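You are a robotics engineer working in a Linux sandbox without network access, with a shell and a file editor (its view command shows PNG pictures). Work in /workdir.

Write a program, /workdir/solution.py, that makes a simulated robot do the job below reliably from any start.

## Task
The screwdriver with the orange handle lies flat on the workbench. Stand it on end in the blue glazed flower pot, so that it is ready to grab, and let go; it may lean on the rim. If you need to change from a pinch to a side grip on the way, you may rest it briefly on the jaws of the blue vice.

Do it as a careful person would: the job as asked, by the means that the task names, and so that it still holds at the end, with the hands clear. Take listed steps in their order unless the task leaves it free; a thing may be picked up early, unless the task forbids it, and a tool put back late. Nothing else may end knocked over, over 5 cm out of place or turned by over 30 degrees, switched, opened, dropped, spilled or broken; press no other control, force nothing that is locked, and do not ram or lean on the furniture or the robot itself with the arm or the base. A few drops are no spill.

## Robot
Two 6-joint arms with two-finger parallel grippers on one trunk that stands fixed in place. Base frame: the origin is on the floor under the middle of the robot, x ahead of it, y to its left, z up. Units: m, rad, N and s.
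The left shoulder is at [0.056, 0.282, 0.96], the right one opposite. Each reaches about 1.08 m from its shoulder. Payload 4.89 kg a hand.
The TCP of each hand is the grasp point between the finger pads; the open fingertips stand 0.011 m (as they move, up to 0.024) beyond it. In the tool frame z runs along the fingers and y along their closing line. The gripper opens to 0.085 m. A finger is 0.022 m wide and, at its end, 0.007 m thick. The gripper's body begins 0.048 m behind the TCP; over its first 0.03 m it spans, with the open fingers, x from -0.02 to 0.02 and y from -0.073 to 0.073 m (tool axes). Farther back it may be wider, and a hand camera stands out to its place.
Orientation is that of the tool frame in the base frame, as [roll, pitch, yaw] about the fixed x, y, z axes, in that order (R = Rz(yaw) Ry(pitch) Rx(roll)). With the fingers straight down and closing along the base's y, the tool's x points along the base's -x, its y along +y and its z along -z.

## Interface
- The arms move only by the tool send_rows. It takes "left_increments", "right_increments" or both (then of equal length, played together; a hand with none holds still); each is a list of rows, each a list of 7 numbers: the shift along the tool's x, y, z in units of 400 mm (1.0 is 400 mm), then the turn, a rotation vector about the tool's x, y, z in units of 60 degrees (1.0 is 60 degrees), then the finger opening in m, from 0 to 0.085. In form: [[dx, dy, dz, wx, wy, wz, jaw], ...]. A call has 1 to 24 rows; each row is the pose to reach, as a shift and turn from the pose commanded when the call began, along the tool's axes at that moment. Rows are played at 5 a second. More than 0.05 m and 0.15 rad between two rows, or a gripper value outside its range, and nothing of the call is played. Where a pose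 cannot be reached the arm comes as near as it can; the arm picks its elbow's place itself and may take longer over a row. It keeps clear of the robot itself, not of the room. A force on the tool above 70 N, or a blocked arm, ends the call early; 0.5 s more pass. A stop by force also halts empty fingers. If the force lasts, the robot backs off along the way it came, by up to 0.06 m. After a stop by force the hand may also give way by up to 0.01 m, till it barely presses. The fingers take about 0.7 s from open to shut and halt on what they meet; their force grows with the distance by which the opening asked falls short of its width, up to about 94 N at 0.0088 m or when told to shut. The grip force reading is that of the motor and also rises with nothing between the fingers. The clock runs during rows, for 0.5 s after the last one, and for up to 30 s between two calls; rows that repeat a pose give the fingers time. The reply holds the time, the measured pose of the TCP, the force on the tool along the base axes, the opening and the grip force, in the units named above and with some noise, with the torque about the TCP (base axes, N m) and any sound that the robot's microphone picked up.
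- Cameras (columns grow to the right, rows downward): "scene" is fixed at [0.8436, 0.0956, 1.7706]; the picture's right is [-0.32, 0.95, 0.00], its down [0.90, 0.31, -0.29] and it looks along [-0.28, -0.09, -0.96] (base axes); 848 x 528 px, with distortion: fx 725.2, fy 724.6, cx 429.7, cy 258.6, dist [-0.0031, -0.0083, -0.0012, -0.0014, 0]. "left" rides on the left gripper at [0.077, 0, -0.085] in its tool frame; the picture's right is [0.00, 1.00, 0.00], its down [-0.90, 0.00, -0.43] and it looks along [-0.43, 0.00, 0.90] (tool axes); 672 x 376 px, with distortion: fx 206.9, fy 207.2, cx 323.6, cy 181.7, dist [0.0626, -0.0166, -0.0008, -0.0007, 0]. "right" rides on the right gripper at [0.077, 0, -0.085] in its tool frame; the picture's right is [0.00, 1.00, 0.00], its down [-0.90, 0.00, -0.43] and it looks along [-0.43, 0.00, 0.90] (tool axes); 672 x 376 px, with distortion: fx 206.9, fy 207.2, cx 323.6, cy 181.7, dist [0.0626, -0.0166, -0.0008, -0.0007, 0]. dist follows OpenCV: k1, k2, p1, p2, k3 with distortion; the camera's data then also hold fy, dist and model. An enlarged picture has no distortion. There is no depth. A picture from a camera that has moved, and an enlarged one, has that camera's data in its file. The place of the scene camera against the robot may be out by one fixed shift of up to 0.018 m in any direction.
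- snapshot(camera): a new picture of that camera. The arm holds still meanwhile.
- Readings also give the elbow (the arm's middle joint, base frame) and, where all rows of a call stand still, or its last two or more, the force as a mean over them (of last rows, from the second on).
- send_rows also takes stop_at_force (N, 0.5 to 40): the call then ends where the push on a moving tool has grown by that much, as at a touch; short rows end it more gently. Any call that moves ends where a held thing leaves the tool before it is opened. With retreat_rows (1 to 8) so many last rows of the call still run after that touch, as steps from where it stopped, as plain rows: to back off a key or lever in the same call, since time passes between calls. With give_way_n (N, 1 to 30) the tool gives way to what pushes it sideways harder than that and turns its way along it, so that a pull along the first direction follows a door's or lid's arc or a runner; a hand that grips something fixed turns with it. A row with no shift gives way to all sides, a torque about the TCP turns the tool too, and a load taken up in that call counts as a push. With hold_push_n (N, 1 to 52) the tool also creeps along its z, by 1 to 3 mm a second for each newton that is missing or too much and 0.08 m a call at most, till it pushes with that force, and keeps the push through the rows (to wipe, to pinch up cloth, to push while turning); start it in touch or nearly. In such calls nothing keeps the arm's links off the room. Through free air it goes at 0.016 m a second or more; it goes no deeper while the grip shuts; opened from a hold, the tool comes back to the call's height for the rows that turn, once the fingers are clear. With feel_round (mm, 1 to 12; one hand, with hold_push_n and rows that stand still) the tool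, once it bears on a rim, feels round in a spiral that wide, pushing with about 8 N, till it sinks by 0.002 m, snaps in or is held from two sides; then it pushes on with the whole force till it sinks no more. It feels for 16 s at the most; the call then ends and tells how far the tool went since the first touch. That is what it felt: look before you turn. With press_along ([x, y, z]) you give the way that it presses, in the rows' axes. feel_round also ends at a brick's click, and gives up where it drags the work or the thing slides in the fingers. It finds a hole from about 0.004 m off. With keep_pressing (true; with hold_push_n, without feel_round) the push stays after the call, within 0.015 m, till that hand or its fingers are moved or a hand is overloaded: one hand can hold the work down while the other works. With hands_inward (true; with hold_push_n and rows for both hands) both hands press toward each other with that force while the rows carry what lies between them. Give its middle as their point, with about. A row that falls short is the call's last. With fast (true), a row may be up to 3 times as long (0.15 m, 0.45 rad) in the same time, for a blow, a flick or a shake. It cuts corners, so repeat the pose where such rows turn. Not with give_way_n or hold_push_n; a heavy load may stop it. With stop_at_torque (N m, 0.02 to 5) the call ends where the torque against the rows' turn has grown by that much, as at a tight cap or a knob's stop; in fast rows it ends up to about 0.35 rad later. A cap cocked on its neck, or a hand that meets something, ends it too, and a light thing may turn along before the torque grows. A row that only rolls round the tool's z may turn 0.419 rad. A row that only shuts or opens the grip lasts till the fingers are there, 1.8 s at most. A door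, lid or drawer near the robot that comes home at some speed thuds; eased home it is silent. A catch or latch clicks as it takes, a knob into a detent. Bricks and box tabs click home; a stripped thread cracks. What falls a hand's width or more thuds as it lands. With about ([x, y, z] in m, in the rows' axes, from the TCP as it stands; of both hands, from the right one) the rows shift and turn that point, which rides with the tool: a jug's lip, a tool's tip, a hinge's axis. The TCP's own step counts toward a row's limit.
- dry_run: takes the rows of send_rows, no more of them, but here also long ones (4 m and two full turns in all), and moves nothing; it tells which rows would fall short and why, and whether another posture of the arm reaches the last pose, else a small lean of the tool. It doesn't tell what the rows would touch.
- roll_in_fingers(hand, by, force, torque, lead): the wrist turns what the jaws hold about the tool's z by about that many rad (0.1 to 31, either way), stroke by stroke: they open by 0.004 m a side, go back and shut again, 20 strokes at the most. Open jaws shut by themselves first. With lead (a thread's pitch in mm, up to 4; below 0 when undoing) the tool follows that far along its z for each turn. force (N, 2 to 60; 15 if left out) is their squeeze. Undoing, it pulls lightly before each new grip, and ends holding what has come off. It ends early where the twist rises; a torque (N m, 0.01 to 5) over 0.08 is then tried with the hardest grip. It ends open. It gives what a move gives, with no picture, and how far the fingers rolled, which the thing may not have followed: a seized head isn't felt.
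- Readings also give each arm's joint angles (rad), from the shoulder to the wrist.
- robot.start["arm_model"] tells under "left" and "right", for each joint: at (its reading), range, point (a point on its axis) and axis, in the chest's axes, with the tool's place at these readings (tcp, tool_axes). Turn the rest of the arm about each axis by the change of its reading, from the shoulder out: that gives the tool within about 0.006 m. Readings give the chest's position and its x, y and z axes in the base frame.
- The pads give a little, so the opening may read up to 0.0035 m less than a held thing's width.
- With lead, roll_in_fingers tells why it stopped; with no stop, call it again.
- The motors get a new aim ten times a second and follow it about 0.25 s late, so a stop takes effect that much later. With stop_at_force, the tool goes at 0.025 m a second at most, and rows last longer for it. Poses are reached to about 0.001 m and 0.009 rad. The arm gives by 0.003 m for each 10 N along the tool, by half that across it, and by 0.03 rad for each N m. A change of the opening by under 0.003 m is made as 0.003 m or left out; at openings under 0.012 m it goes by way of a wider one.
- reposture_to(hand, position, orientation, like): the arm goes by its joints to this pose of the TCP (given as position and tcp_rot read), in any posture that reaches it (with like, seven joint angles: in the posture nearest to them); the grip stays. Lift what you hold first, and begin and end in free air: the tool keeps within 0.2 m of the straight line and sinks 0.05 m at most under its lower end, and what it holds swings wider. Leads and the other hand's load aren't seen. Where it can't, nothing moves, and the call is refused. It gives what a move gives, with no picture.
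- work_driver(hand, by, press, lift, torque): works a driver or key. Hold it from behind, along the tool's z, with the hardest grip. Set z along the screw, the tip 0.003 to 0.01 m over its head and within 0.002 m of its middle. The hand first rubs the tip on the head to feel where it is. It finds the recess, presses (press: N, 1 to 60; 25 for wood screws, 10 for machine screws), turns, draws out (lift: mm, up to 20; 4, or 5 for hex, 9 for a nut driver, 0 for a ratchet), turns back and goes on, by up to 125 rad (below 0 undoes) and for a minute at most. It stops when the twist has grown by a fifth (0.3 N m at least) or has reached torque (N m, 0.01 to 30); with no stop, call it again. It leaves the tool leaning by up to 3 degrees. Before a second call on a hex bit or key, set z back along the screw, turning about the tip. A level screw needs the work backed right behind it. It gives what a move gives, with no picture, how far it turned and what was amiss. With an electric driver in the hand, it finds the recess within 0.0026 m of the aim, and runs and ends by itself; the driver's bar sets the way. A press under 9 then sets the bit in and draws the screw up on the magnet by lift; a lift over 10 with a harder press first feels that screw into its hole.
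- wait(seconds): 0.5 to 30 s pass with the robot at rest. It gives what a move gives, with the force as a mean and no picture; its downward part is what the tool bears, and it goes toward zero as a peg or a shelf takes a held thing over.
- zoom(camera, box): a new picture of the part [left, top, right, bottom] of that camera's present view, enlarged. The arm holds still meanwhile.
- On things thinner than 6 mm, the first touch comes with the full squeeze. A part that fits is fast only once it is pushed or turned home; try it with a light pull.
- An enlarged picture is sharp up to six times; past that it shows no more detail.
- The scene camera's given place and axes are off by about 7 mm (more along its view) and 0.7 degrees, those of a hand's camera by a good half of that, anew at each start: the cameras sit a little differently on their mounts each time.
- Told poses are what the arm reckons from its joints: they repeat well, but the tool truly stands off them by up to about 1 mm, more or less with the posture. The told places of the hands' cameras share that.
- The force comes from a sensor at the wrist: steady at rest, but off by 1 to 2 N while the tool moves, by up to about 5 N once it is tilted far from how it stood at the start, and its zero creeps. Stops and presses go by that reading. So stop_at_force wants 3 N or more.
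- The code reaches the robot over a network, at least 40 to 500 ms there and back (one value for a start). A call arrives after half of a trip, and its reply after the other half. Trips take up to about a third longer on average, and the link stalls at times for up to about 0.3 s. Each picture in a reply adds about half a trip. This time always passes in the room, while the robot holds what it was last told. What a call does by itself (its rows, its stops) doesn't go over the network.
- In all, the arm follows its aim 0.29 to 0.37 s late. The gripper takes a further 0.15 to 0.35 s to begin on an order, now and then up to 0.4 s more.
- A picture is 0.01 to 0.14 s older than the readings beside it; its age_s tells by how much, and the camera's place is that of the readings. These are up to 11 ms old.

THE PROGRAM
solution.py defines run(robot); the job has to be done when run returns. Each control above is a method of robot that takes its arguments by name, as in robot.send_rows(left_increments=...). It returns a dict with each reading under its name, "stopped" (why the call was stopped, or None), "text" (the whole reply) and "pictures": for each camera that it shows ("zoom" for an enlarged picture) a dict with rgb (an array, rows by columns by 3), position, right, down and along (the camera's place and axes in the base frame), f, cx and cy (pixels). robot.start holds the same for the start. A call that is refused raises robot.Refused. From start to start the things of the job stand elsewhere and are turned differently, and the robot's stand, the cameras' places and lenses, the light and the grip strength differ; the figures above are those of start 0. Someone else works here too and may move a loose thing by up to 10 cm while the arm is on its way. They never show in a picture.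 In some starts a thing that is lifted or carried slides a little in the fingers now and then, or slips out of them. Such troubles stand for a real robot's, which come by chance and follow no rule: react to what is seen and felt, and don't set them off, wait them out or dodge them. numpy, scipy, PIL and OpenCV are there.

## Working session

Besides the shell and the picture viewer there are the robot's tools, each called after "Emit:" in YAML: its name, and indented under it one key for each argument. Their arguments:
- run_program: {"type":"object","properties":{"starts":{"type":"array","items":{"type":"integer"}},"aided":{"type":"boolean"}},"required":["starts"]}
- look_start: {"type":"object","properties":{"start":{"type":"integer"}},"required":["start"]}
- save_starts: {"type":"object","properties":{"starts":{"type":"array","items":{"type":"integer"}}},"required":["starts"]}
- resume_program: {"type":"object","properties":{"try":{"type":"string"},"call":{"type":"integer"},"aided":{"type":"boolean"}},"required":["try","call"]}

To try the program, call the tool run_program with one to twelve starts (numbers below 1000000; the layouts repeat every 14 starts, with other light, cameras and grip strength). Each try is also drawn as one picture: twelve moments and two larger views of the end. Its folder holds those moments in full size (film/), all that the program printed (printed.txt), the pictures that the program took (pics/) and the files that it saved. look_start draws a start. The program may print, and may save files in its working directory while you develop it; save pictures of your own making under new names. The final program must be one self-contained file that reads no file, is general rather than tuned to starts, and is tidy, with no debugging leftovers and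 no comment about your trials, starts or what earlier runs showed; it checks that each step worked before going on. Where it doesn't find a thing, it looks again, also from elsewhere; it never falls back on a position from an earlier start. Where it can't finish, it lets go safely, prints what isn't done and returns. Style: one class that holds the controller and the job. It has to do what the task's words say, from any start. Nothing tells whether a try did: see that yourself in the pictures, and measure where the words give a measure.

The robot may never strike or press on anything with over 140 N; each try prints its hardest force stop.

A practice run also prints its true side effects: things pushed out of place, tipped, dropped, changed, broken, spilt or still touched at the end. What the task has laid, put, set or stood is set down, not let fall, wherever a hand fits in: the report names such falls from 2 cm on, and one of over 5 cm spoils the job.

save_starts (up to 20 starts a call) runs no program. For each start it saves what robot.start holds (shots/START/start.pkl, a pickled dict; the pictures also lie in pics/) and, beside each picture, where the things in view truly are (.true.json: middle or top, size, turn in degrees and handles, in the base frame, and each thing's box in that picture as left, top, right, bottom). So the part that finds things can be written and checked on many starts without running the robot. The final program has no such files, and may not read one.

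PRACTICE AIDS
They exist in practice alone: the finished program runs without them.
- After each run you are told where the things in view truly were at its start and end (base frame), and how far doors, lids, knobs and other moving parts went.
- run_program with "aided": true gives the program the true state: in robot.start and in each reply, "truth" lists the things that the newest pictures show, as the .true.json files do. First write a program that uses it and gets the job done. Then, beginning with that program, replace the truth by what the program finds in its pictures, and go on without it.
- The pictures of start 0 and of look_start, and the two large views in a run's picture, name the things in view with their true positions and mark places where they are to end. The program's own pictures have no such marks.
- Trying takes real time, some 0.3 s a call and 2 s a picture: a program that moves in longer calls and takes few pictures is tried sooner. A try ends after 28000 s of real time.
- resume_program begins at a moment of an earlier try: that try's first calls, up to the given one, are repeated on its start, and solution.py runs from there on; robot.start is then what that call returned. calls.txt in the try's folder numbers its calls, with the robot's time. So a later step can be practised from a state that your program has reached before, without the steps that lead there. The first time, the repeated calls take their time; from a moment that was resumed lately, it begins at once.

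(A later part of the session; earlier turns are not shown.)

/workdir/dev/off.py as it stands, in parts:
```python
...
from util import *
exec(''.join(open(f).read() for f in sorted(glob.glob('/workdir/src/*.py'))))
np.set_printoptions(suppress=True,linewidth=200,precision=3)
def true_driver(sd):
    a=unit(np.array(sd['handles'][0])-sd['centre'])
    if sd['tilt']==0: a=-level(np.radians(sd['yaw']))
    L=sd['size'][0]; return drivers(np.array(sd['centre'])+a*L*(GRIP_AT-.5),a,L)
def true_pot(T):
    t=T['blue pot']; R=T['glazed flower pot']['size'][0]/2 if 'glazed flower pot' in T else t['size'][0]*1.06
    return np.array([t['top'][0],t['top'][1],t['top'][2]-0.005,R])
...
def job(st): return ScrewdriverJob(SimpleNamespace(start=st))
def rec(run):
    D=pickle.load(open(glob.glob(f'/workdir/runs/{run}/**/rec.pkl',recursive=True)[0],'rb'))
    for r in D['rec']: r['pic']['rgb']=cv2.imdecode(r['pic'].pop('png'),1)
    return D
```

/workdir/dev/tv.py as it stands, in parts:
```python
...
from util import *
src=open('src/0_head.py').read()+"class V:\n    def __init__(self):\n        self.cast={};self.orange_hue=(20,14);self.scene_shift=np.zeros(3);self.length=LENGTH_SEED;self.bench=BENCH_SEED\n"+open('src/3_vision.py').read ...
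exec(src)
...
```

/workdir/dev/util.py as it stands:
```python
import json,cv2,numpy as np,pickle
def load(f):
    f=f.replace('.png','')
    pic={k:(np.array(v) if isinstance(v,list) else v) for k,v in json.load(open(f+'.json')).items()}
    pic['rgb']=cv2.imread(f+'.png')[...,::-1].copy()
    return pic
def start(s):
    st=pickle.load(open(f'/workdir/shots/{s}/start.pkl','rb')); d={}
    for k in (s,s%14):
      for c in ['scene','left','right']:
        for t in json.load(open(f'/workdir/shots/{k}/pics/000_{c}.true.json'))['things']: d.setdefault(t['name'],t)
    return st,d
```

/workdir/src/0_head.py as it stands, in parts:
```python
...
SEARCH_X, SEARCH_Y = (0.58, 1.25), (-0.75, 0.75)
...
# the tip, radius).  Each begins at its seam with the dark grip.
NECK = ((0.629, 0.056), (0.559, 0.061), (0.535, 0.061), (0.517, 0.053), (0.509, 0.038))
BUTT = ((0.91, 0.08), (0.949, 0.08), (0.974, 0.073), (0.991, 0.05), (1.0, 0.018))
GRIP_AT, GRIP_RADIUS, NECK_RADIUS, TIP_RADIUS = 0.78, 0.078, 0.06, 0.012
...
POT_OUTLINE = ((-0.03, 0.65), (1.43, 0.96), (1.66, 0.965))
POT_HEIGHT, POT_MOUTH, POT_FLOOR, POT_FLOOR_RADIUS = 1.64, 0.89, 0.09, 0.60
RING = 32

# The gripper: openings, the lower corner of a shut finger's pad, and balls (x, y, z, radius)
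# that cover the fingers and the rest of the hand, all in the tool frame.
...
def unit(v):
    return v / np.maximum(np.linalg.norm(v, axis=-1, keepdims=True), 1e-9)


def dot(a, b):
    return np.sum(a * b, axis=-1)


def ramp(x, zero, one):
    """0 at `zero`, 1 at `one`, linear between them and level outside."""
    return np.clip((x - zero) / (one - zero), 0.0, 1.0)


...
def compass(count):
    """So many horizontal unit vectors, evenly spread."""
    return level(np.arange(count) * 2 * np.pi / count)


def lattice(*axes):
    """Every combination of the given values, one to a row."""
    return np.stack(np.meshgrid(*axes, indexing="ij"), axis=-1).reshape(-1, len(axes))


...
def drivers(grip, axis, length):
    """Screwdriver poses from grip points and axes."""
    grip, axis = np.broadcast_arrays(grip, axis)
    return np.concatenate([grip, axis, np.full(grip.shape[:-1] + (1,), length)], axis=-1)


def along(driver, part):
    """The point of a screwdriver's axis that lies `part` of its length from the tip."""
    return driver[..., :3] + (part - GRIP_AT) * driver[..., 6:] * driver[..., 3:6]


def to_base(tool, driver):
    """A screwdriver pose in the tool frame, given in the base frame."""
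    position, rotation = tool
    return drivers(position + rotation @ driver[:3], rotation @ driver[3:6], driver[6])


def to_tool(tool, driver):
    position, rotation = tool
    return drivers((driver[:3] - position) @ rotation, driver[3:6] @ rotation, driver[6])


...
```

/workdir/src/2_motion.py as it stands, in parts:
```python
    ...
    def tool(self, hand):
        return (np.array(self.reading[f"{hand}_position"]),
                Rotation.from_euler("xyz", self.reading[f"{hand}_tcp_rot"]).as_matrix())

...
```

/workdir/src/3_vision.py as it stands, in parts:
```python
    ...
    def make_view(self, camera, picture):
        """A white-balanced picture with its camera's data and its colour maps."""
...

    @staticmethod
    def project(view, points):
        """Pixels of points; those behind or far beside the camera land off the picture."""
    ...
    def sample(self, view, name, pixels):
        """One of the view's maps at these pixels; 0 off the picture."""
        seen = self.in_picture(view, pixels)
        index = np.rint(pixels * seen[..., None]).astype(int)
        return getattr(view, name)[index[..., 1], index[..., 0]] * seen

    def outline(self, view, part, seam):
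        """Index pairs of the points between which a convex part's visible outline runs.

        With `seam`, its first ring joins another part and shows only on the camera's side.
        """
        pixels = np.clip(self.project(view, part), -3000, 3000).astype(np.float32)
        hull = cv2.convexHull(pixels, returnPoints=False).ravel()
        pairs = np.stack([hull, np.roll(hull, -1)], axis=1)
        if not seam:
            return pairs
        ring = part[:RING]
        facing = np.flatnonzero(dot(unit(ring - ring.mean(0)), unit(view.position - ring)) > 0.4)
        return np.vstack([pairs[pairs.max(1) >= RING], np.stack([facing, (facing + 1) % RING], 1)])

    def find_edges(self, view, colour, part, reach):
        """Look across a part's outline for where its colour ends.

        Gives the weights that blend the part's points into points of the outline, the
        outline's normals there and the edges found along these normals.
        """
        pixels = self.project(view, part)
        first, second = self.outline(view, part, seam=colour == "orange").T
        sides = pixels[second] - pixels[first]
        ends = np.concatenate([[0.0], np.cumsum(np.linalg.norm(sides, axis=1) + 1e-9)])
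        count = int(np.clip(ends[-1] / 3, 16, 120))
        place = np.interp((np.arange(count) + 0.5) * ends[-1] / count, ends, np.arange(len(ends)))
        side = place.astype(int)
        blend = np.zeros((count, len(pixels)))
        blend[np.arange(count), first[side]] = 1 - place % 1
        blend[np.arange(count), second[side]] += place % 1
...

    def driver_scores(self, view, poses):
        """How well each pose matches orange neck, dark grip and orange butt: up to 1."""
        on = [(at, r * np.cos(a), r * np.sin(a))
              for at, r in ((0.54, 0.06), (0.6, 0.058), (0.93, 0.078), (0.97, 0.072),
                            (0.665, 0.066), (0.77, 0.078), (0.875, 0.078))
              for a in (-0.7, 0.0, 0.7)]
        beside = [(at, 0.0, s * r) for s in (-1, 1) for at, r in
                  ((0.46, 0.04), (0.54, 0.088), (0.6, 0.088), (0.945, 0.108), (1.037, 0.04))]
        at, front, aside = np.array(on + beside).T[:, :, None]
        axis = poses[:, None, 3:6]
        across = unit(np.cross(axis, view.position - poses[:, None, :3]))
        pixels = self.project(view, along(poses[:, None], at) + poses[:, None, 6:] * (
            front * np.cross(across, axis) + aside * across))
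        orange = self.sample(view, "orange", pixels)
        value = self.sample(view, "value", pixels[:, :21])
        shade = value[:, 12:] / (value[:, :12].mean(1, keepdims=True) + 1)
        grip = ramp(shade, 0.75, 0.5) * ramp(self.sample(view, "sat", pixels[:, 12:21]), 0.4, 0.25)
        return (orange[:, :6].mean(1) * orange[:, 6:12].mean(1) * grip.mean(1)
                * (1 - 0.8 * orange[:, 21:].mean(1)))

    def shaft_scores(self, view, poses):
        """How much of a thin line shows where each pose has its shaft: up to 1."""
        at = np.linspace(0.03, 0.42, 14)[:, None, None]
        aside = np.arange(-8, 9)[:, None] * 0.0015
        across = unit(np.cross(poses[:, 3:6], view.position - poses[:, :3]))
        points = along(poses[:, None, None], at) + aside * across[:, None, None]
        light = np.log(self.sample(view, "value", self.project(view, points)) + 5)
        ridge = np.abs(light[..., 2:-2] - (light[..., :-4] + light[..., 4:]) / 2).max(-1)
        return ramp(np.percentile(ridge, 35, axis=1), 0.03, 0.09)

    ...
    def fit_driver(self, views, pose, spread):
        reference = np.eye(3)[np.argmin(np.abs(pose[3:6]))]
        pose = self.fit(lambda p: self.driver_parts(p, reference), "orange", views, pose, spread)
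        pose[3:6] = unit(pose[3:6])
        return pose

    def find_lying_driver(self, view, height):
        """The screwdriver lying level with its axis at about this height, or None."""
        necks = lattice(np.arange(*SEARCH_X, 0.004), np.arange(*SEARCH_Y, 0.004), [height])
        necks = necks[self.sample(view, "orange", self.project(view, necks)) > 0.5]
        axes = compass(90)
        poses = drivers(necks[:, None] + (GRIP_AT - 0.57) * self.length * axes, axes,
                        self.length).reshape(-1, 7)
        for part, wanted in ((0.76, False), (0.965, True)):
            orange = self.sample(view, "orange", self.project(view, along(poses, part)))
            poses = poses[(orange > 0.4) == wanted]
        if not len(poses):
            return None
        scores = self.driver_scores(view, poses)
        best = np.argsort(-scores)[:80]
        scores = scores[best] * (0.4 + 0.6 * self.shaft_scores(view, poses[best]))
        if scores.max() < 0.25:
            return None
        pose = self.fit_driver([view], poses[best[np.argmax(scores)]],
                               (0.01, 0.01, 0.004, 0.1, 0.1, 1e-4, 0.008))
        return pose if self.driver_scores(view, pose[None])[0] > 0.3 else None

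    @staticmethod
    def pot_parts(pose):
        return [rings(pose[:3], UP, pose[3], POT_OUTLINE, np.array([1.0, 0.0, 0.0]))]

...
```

View /workdir/my/m.png

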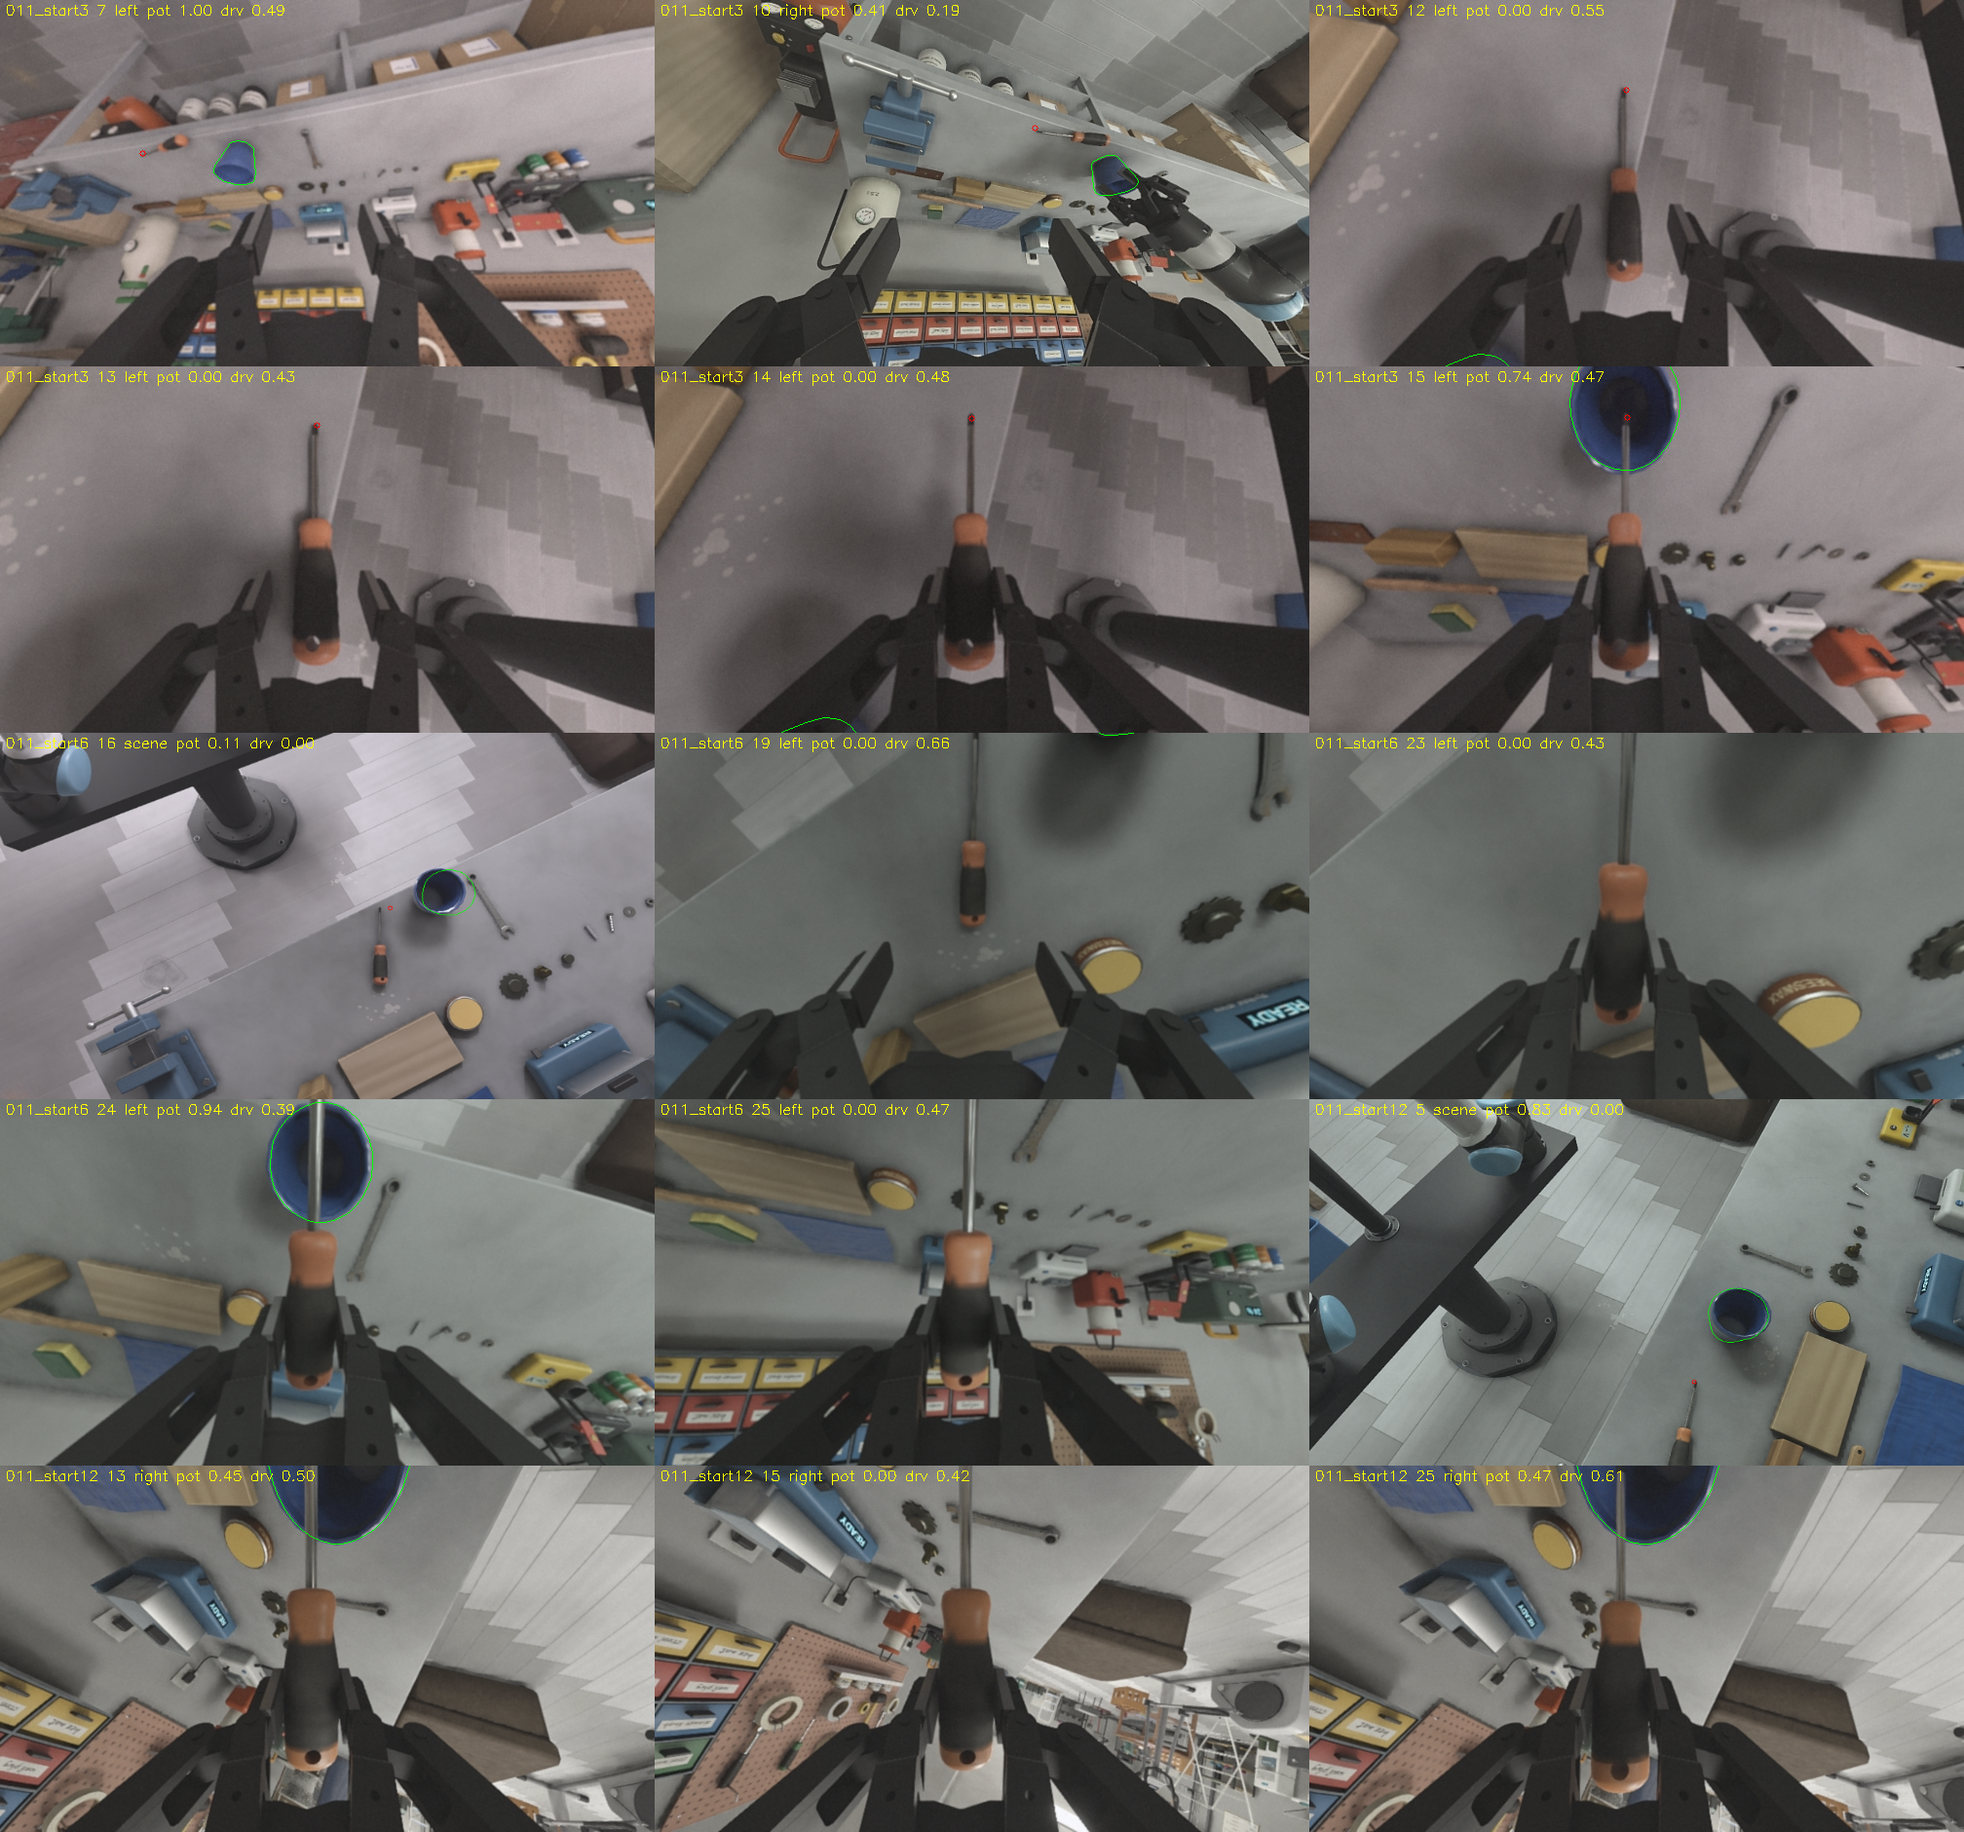

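```bash
cd /workdir && cp -r src src_bak1 && cd dev && cat > th.py <<'E'
from off import *
mm=lambda v:np.round(np.asarray(v)*1000,1)
f=lambda h:np.degrees([np.arctan2(-h[5],-h[3]),np.arcsin(h[4])])
for run in sys.argv[1:]:
    D=rec(run); J=job(D['start']); line=''
    for r in D['rec'][:3]: J.make_view(r['cam'],r['pic'])
    for i,r in enumerate(D['rec'][:32]):
        if r['cam']!=r['hand'] or r['where'][0] in('survey','search'): continue
        v=J.make_view(r['cam'],r['pic']); t=true_driver(r['T']['cross screwdriver']); J.reading=r['r']; J.hand=r['hand']; tl=J.tool(J.hand); J.pot=true_pot(r['T'])
        if 'approach' in r['where']: d=J.find_lying_driver(v,t[2]+.003); views=[v]
        elif 'pick_up' in r['where'] and not r['held'] and d is not None:
            views.append(v); d=J.fit_driver(views,d,(0.01, 0.01, 0.015, 0.1, 0.1, 1e-4, 0.01)); J.length=d[6]; h=None
            if len(views)==3:
                a,b=to_tool(tl,d),to_tool(tl,t); line+='\n%s grip %s tip %s dL %s sc %.2f | pitch err'%(run,mm((a-b)[:3]),mm(along(a,0)-along(b,0)),mm(d[6]-t[6]),J.driver_scores(v,d[None])[0]); off=a-b
        elif r['held']:
            if h is None: h=to_tool(tl,t)+off
            e=J.fit_driver([v],to_base(tl,h),(0.005, 0.005, 0.005, 0.1, 0.1, 0.1, 1e-5)); h=to_tool(tl,e)
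            line+=' %.1f(%.1f)'%(f(h)[0]-f(to_tool(tl,t))[0],J.driver_scores(v,e[None])[0])
    print(line[1:])
E
python3 th.py 011_start{0,1,2,3,4,5,6,7,8,9,11,12}; cd ..; python3 - <<'E'
def sub(p,a,b):
    p='/workdir/src/'+p; s=open(p).read(); assert a in s,(p,a); open(p,'w').write(s.replace(a,b))
def between(p,a,b,new):
    p='/workdir/src/'+p; s=open(p).read(); i=s.index(a); j=s.index(b,i); open(p,'w').write(s[:i]+new+s[j:])
sub('0_head.py','(0.629, 0.056)','(0.6, 0.058)'); sub('0_head.py','(0.91, 0.08)','(0.92, 0.08)')
between('3_vision.py','    def outline(','    def find_edges','''    def outline(self, view, part, joined):
        """Index pairs of the points between which a convex part's outline runs.

        With `joined`, the part goes on beyond its first ring, which is then no outline.
        """
        pixels = np.clip(self.project(view, part), -3000, 3000).astype(np.float32)
        hull = cv2.convexHull(pixels, returnPoints=False).ravel()
        pairs = np.stack([hull, np.roll(hull, -1)], axis=1)
        free = pairs.max(1) >= RING
        return pairs[free] if joined and free.any() else pairs

''')
sub('3_vision.py','seam=colour','joined=colour')
between('3_vision.py','    def driver_scores(','    def shaft_scores','''    def behind_pot(self, view, points):
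        """Whether the pot hides these points from a camera."""
        hidden = np.zeros(points.shape[:-1], bool)
        rays = view.position - points
        for height in (0.5, 1.0, POT_HEIGHT):
            share = (self.pot[2] + height * self.pot[3] - points[..., 2]) / rays[..., 2]
            out = np.linalg.norm((points + share[..., None] * rays - self.pot[:3])[..., :2], axis=-1)
            radius = self.pot[3] * np.interp(height, *np.transpose(POT_OUTLINE))
            hidden |= (share > 0) & (out < radius + 0.003)
        return hidden

    def driver_scores(self, view, poses, hidden_worth=0.0):
        """How well each pose matches orange neck, dark grip and orange butt: up to 1."""
        on = [(at, r * np.cos(a), r * np.sin(a))
              for at, r in ((0.535, 0.06), (0.58, 0.058), (0.94, 0.078), (0.975, 0.07),
                            (0.67, 0.066), (0.76, 0.078), (0.85, 0.078))
              for a in (-0.7, 0.0, 0.7)]
        beside = [(at, 0.0, s * r) for s in (-1, 1) for at, r in
                  ((0.46, 0.04), (0.54, 0.088), (0.6, 0.088), (0.945, 0.108), (1.037, 0.04))]
        at, front, aside = np.array(on + beside).T[:, :, None]
        axis = poses[:, None, 3:6]
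        across = unit(np.cross(axis, view.position - poses[:, None, :3]))
        points = along(poses[:, None], at) + poses[:, None, 6:] * (
            front * np.cross(across, axis) + aside * across)
        pixels = self.project(view, points)
        orange = self.sample(view, "orange", pixels)
        value = self.sample(view, "value", pixels[:, :21])
        ends = dot(value[:, :12], orange[:, :12]) / (orange[:, :12].sum(1) + 0.1)
        grip = (ramp(value[:, 12:] / (ends[:, None] + 1), 0.75, 0.5)
                * ramp(self.sample(view, "sat", pixels[:, 12:21]), 0.4, 0.25))
        match = np.hstack([orange[:, :12], grip])
        if hidden_worth:
            match[self.behind_pot(view, points[:, :21])] = hidden_worth
        return (match[:, :6].mean(1) * match[:, 6:12].mean(1) * match[:, 12:].mean(1)
                * (1 - 0.8 * orange[:, 21:].mean(1)))

''')
between('3_vision.py','    def find_lying_driver(','    @staticmethod\n    def pot_parts','''    def find_lying_driver(self, view, height):
        """The screwdriver lying level with its axis at about this height, or None."""
        spots = lattice(np.arange(*SEARCH_X, 0.004), np.arange(*SEARCH_Y, 0.004), [height])
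        spots = spots[self.sample(view, "orange", self.project(view, spots)) > 0.5]
        axes = compass(90)
        poses = np.vstack([drivers(spots[:, None] + (GRIP_AT - end) * self.length * axes, axes,
                                   self.length).reshape(-1, 7) for end in (0.56, 0.965)])
        poses = poses[self.sample(view, "orange", self.project(view, poses[:, :3])) < 0.4]
        for end in (0.56, 0.965):
            points = along(poses, end)
            poses = poses[(self.sample(view, "orange", self.project(view, points)) > 0.4)
                          | self.behind_pot(view, points)]
        if not len(poses):
            return None
        scores = self.driver_scores(view, poses, HIDDEN_WORTH)
        best = np.argsort(-scores)[:200]
        scores = scores[best] * (0.4 + 0.6 * self.shaft_scores(view, poses[best]))
        if scores.max() < 0.25:
            return None
        pose = self.fit_driver([view], poses[best[np.argmax(scores)]],
                               (0.01, 0.01, 0.004, 0.1, 0.1, 1e-4, 0.008))
        return pose if self.driver_scores(view, pose[None], HIDDEN_WORTH)[0] > 0.3 else None

''')
sub('0_head.py','RING = 32\n','RING = 32\nHIDDEN_WORTH = 0.65     # what a spot of the handle counts for while the pot hides it\n')
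E
cd dev; echo; python3 th.py 011_start{0,1,2,3,4,5,6,7,8,9,11,12}
```

```text
011_start0 grip [ 0.8  0.6 -3.9] tip [ 1.4  3.7 -3.4] dL 0.9 sc 0.87 | pitch err -0.2(0.9) -0.1(0.8) -1.1(0.8) -0.8(0.8) -0.5(0.8) -1.2(0.8)
011_start1 grip [ 1.7 -1.6  3. ] tip [0.3 0.1 1.8] dL -2.5 sc 0.83 | pitch err -1.0(0.8) -1.8(0.8) -1.3(0.7) -1.9(0.8) -0.7(0.8) -0.8(0.8)
011_start2 grip [ 7.   0.4 -9.1] tip [  1.8   1.  -13.6] dL -8.8 sc 0.83 | pitch err -2.3(0.8) -0.7(0.8) -2.7(0.8) -2.3(0.9) -2.6(0.9) -3.8(0.6)
011_start3 grip [-3.5  0.3  5.2] tip [-3.2  0.8  5.3] dL 0.4 sc 0.86 | pitch err
011_start3 grip [-3.1 -0.4  6.1] tip [ 8.5 -2.2 -6.6] dL -0.3 sc 0.83 | pitch err -8.8(0.8) -8.3(0.8) -7.9(0.8) -7.3(0.7) -8.2(0.7) -8.1(0.8)
011_start4 grip [ 5.6 -1.1  1. ] tip [11.5 10.  -5.1] dL 0.1 sc 1.00 | pitch err -3.9(1.0) -7.6(0.9) -7.3(0.9) -7.5(1.0) -6.7(1.0) -7.9(1.0)
011_start5 grip [ 1.4 -3.3 -4.1] tip [-0.6 -4.5 -2. ] dL -0.9 sc 0.95 | pitch err 0.5(0.9) 0.9(0.9) 0.6(0.8) 1.4(0.8) 0.6(0.9) 0.2(0.8)
011_start6 grip [ 1.6 -0.9 -4.6] tip [ 2.3 -5.7 -4. ] dL 2.1 sc 0.80 | pitch err -0.3(0.8)
011_start6 grip [ 1.5 -3.3  0.2] tip [ 4.4 -5.4  0.2] dL 3.7 sc 0.84 | pitch err 0.6(0.8) 1.5(0.7) 3.5(0.8) 0.8(0.7) 1.7(0.8)
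011_start7 grip [ 3.6 -4.9 -3.6] tip [ 3.  -3.2 -4.1] dL -1.0 sc 0.83 | pitch err -2.2(0.8) 0.1(0.8) -0.8(0.8) -0.6(0.8) -0.2(0.8) -1.8(0.8)
011_start8 grip [ 3.2  0.4 -8.4] tip [ 4.5  1.9 -7.4] dL 2.1 sc 0.83 | pitch err -1.3(1.0)
011_start9 grip [ 3.7 -3.4 -1.9] tip [ 4.3 -3.5 -1.4] dL 1.0 sc 0.83 | pitch err -0.6(0.9) 1.5(0.8) -0.6(0.7) -0.9(0.7) 0.3(0.7) 0.0(0.8)
011_start11 grip [ 1.9 -1.9 -3.5] tip [-0.4 -1.1 -4.9] dL -3.6 sc 0.70 | pitch err -1.5(0.8) 0.0(0.9) 1.1(0.8) 1.2(0.7) 0.7(0.7) 0.1(0.7)
011_start12 grip [ 0.3 -3.2 -4.4] tip [ 1.9 -6.7 -1.2] dL 2.6 sc 0.92 | pitch err -0.2(0.7) 0.1(0.7) 0.7(0.6) 1.0(0.8) 1.5(0.9) 0.2(0.7) -0.0(0.7) -0.1(0.7) -0.4(0.7) 0.4(0.7)

011_start0 grip [ 0.8  0.6 -4. ] tip [ 1.3  3.7 -3.6] dL 0.8 sc 1.00 | pitch err 0.2(1.0) 0.5(1.0) -0.6(0.8) 0.3(0.8) 0.0(0.8) -0.9(0.9)
011_start1 grip [ 1.3 -1.6  3.4] tip [0.2 0.2 2.5] dL -1.8 sc 0.98 | pitch err -0.3(0.9) -1.3(0.8) -0.7(0.8) -1.4(0.9) 0.2(0.8) -0.0(0.8)
011_start2 grip [ 6.8  0.4 -8.8] tip [  1.9   1.1 -12.9] dL -8.2 sc 0.91 | pitch err -0.9(1.0) -0.6(0.7) 1.0(0.8) 1.9(0.9) 1.9(0.9) 1.8(0.5)
011_start3 grip [-4.1  0.3  5.8] tip [-3.   0.8  6. ] dL 1.4 sc 0.62 | pitch err
011_start3 grip [-1.8 -0.4  4.3] tip [  7.8  -2.  -10.1] dL -3.8 sc 0.89 | pitch err -9.2(0.8) -9.3(0.9) -9.3(0.8) -8.4(0.8) -9.4(0.9) -8.9(0.9)
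011_start4 grip [ 5.5 -1.1  0.7] tip [11.  10.4 -5.7] dL -0.5 sc 1.00 | pitch err -4.2(1.0) -5.8(0.9) -4.6(0.9) -4.6(0.9) 0.8(1.0) 0.4(1.0)
011_start5 grip [ 1.4 -3.3 -4.3] tip [-0.7 -4.5 -2.2] dL -1.0 sc 1.00 | pitch err 1.0(1.0) 1.4(0.9) 0.9(0.9) 2.0(0.9) 1.4(0.9) 0.1(0.9)
011_start6 grip [ 1.8 -0.8 -4.9] tip [ 2.4 -5.6 -4.4] dL 2.0 sc 0.95 | pitch err -0.4(0.9)
011_start6 grip [ 1.6 -3.3  0.1] tip [ 4.5 -5.5  0. ] dL 3.7 sc 0.76 | pitch err 2.7(0.8) 3.3(0.5) 4.9(0.7) 3.2(0.7) 4.0(0.7)
011_start7 grip [ 3.6 -4.9 -3.8] tip [ 3.  -3.2 -4.3] dL -1.1 sc 0.92 | pitch err -1.1(0.9) -0.3(0.9) 0.4(0.8) 0.1(0.8) 1.2(0.9) -1.2(0.9)
011_start8 grip [ 2.9  0.4 -8.3] tip [ 4.3  2.  -7.2] dL 2.3 sc 0.92 | pitch err 0.1(1.0)
011_start9 grip [ 3.7 -3.4 -2.1] tip [ 4.3 -3.3 -1.6] dL 0.9 sc 1.00 | pitch err 0.6(1.0) -0.5(0.8) 0.4(0.7) 0.0(0.7) 1.0(0.8) 0.7(0.8)
011_start11 grip [ 1.2 -1.8 -2.5] tip [ 0.2 -1.  -3. ] dL -1.5 sc 0.72 | pitch err -0.6(0.7) 0.7(0.8) 2.3(0.8) 2.5(0.8) 1.5(0.8) -0.4(0.8)
011_start12 grip [ 0.3 -3.2 -4.4] tip [ 2.2 -6.8 -1.2] dL 3.0 sc 0.92 | pitch err 2.6(0.8) 3.1(0.8) 2.5(0.7) 1.9(0.8) 3.2(0.9) -0.2(0.8) 2.5(0.7) 2.2(0.8) 1.1(0.7) -0.3(0.8)
```

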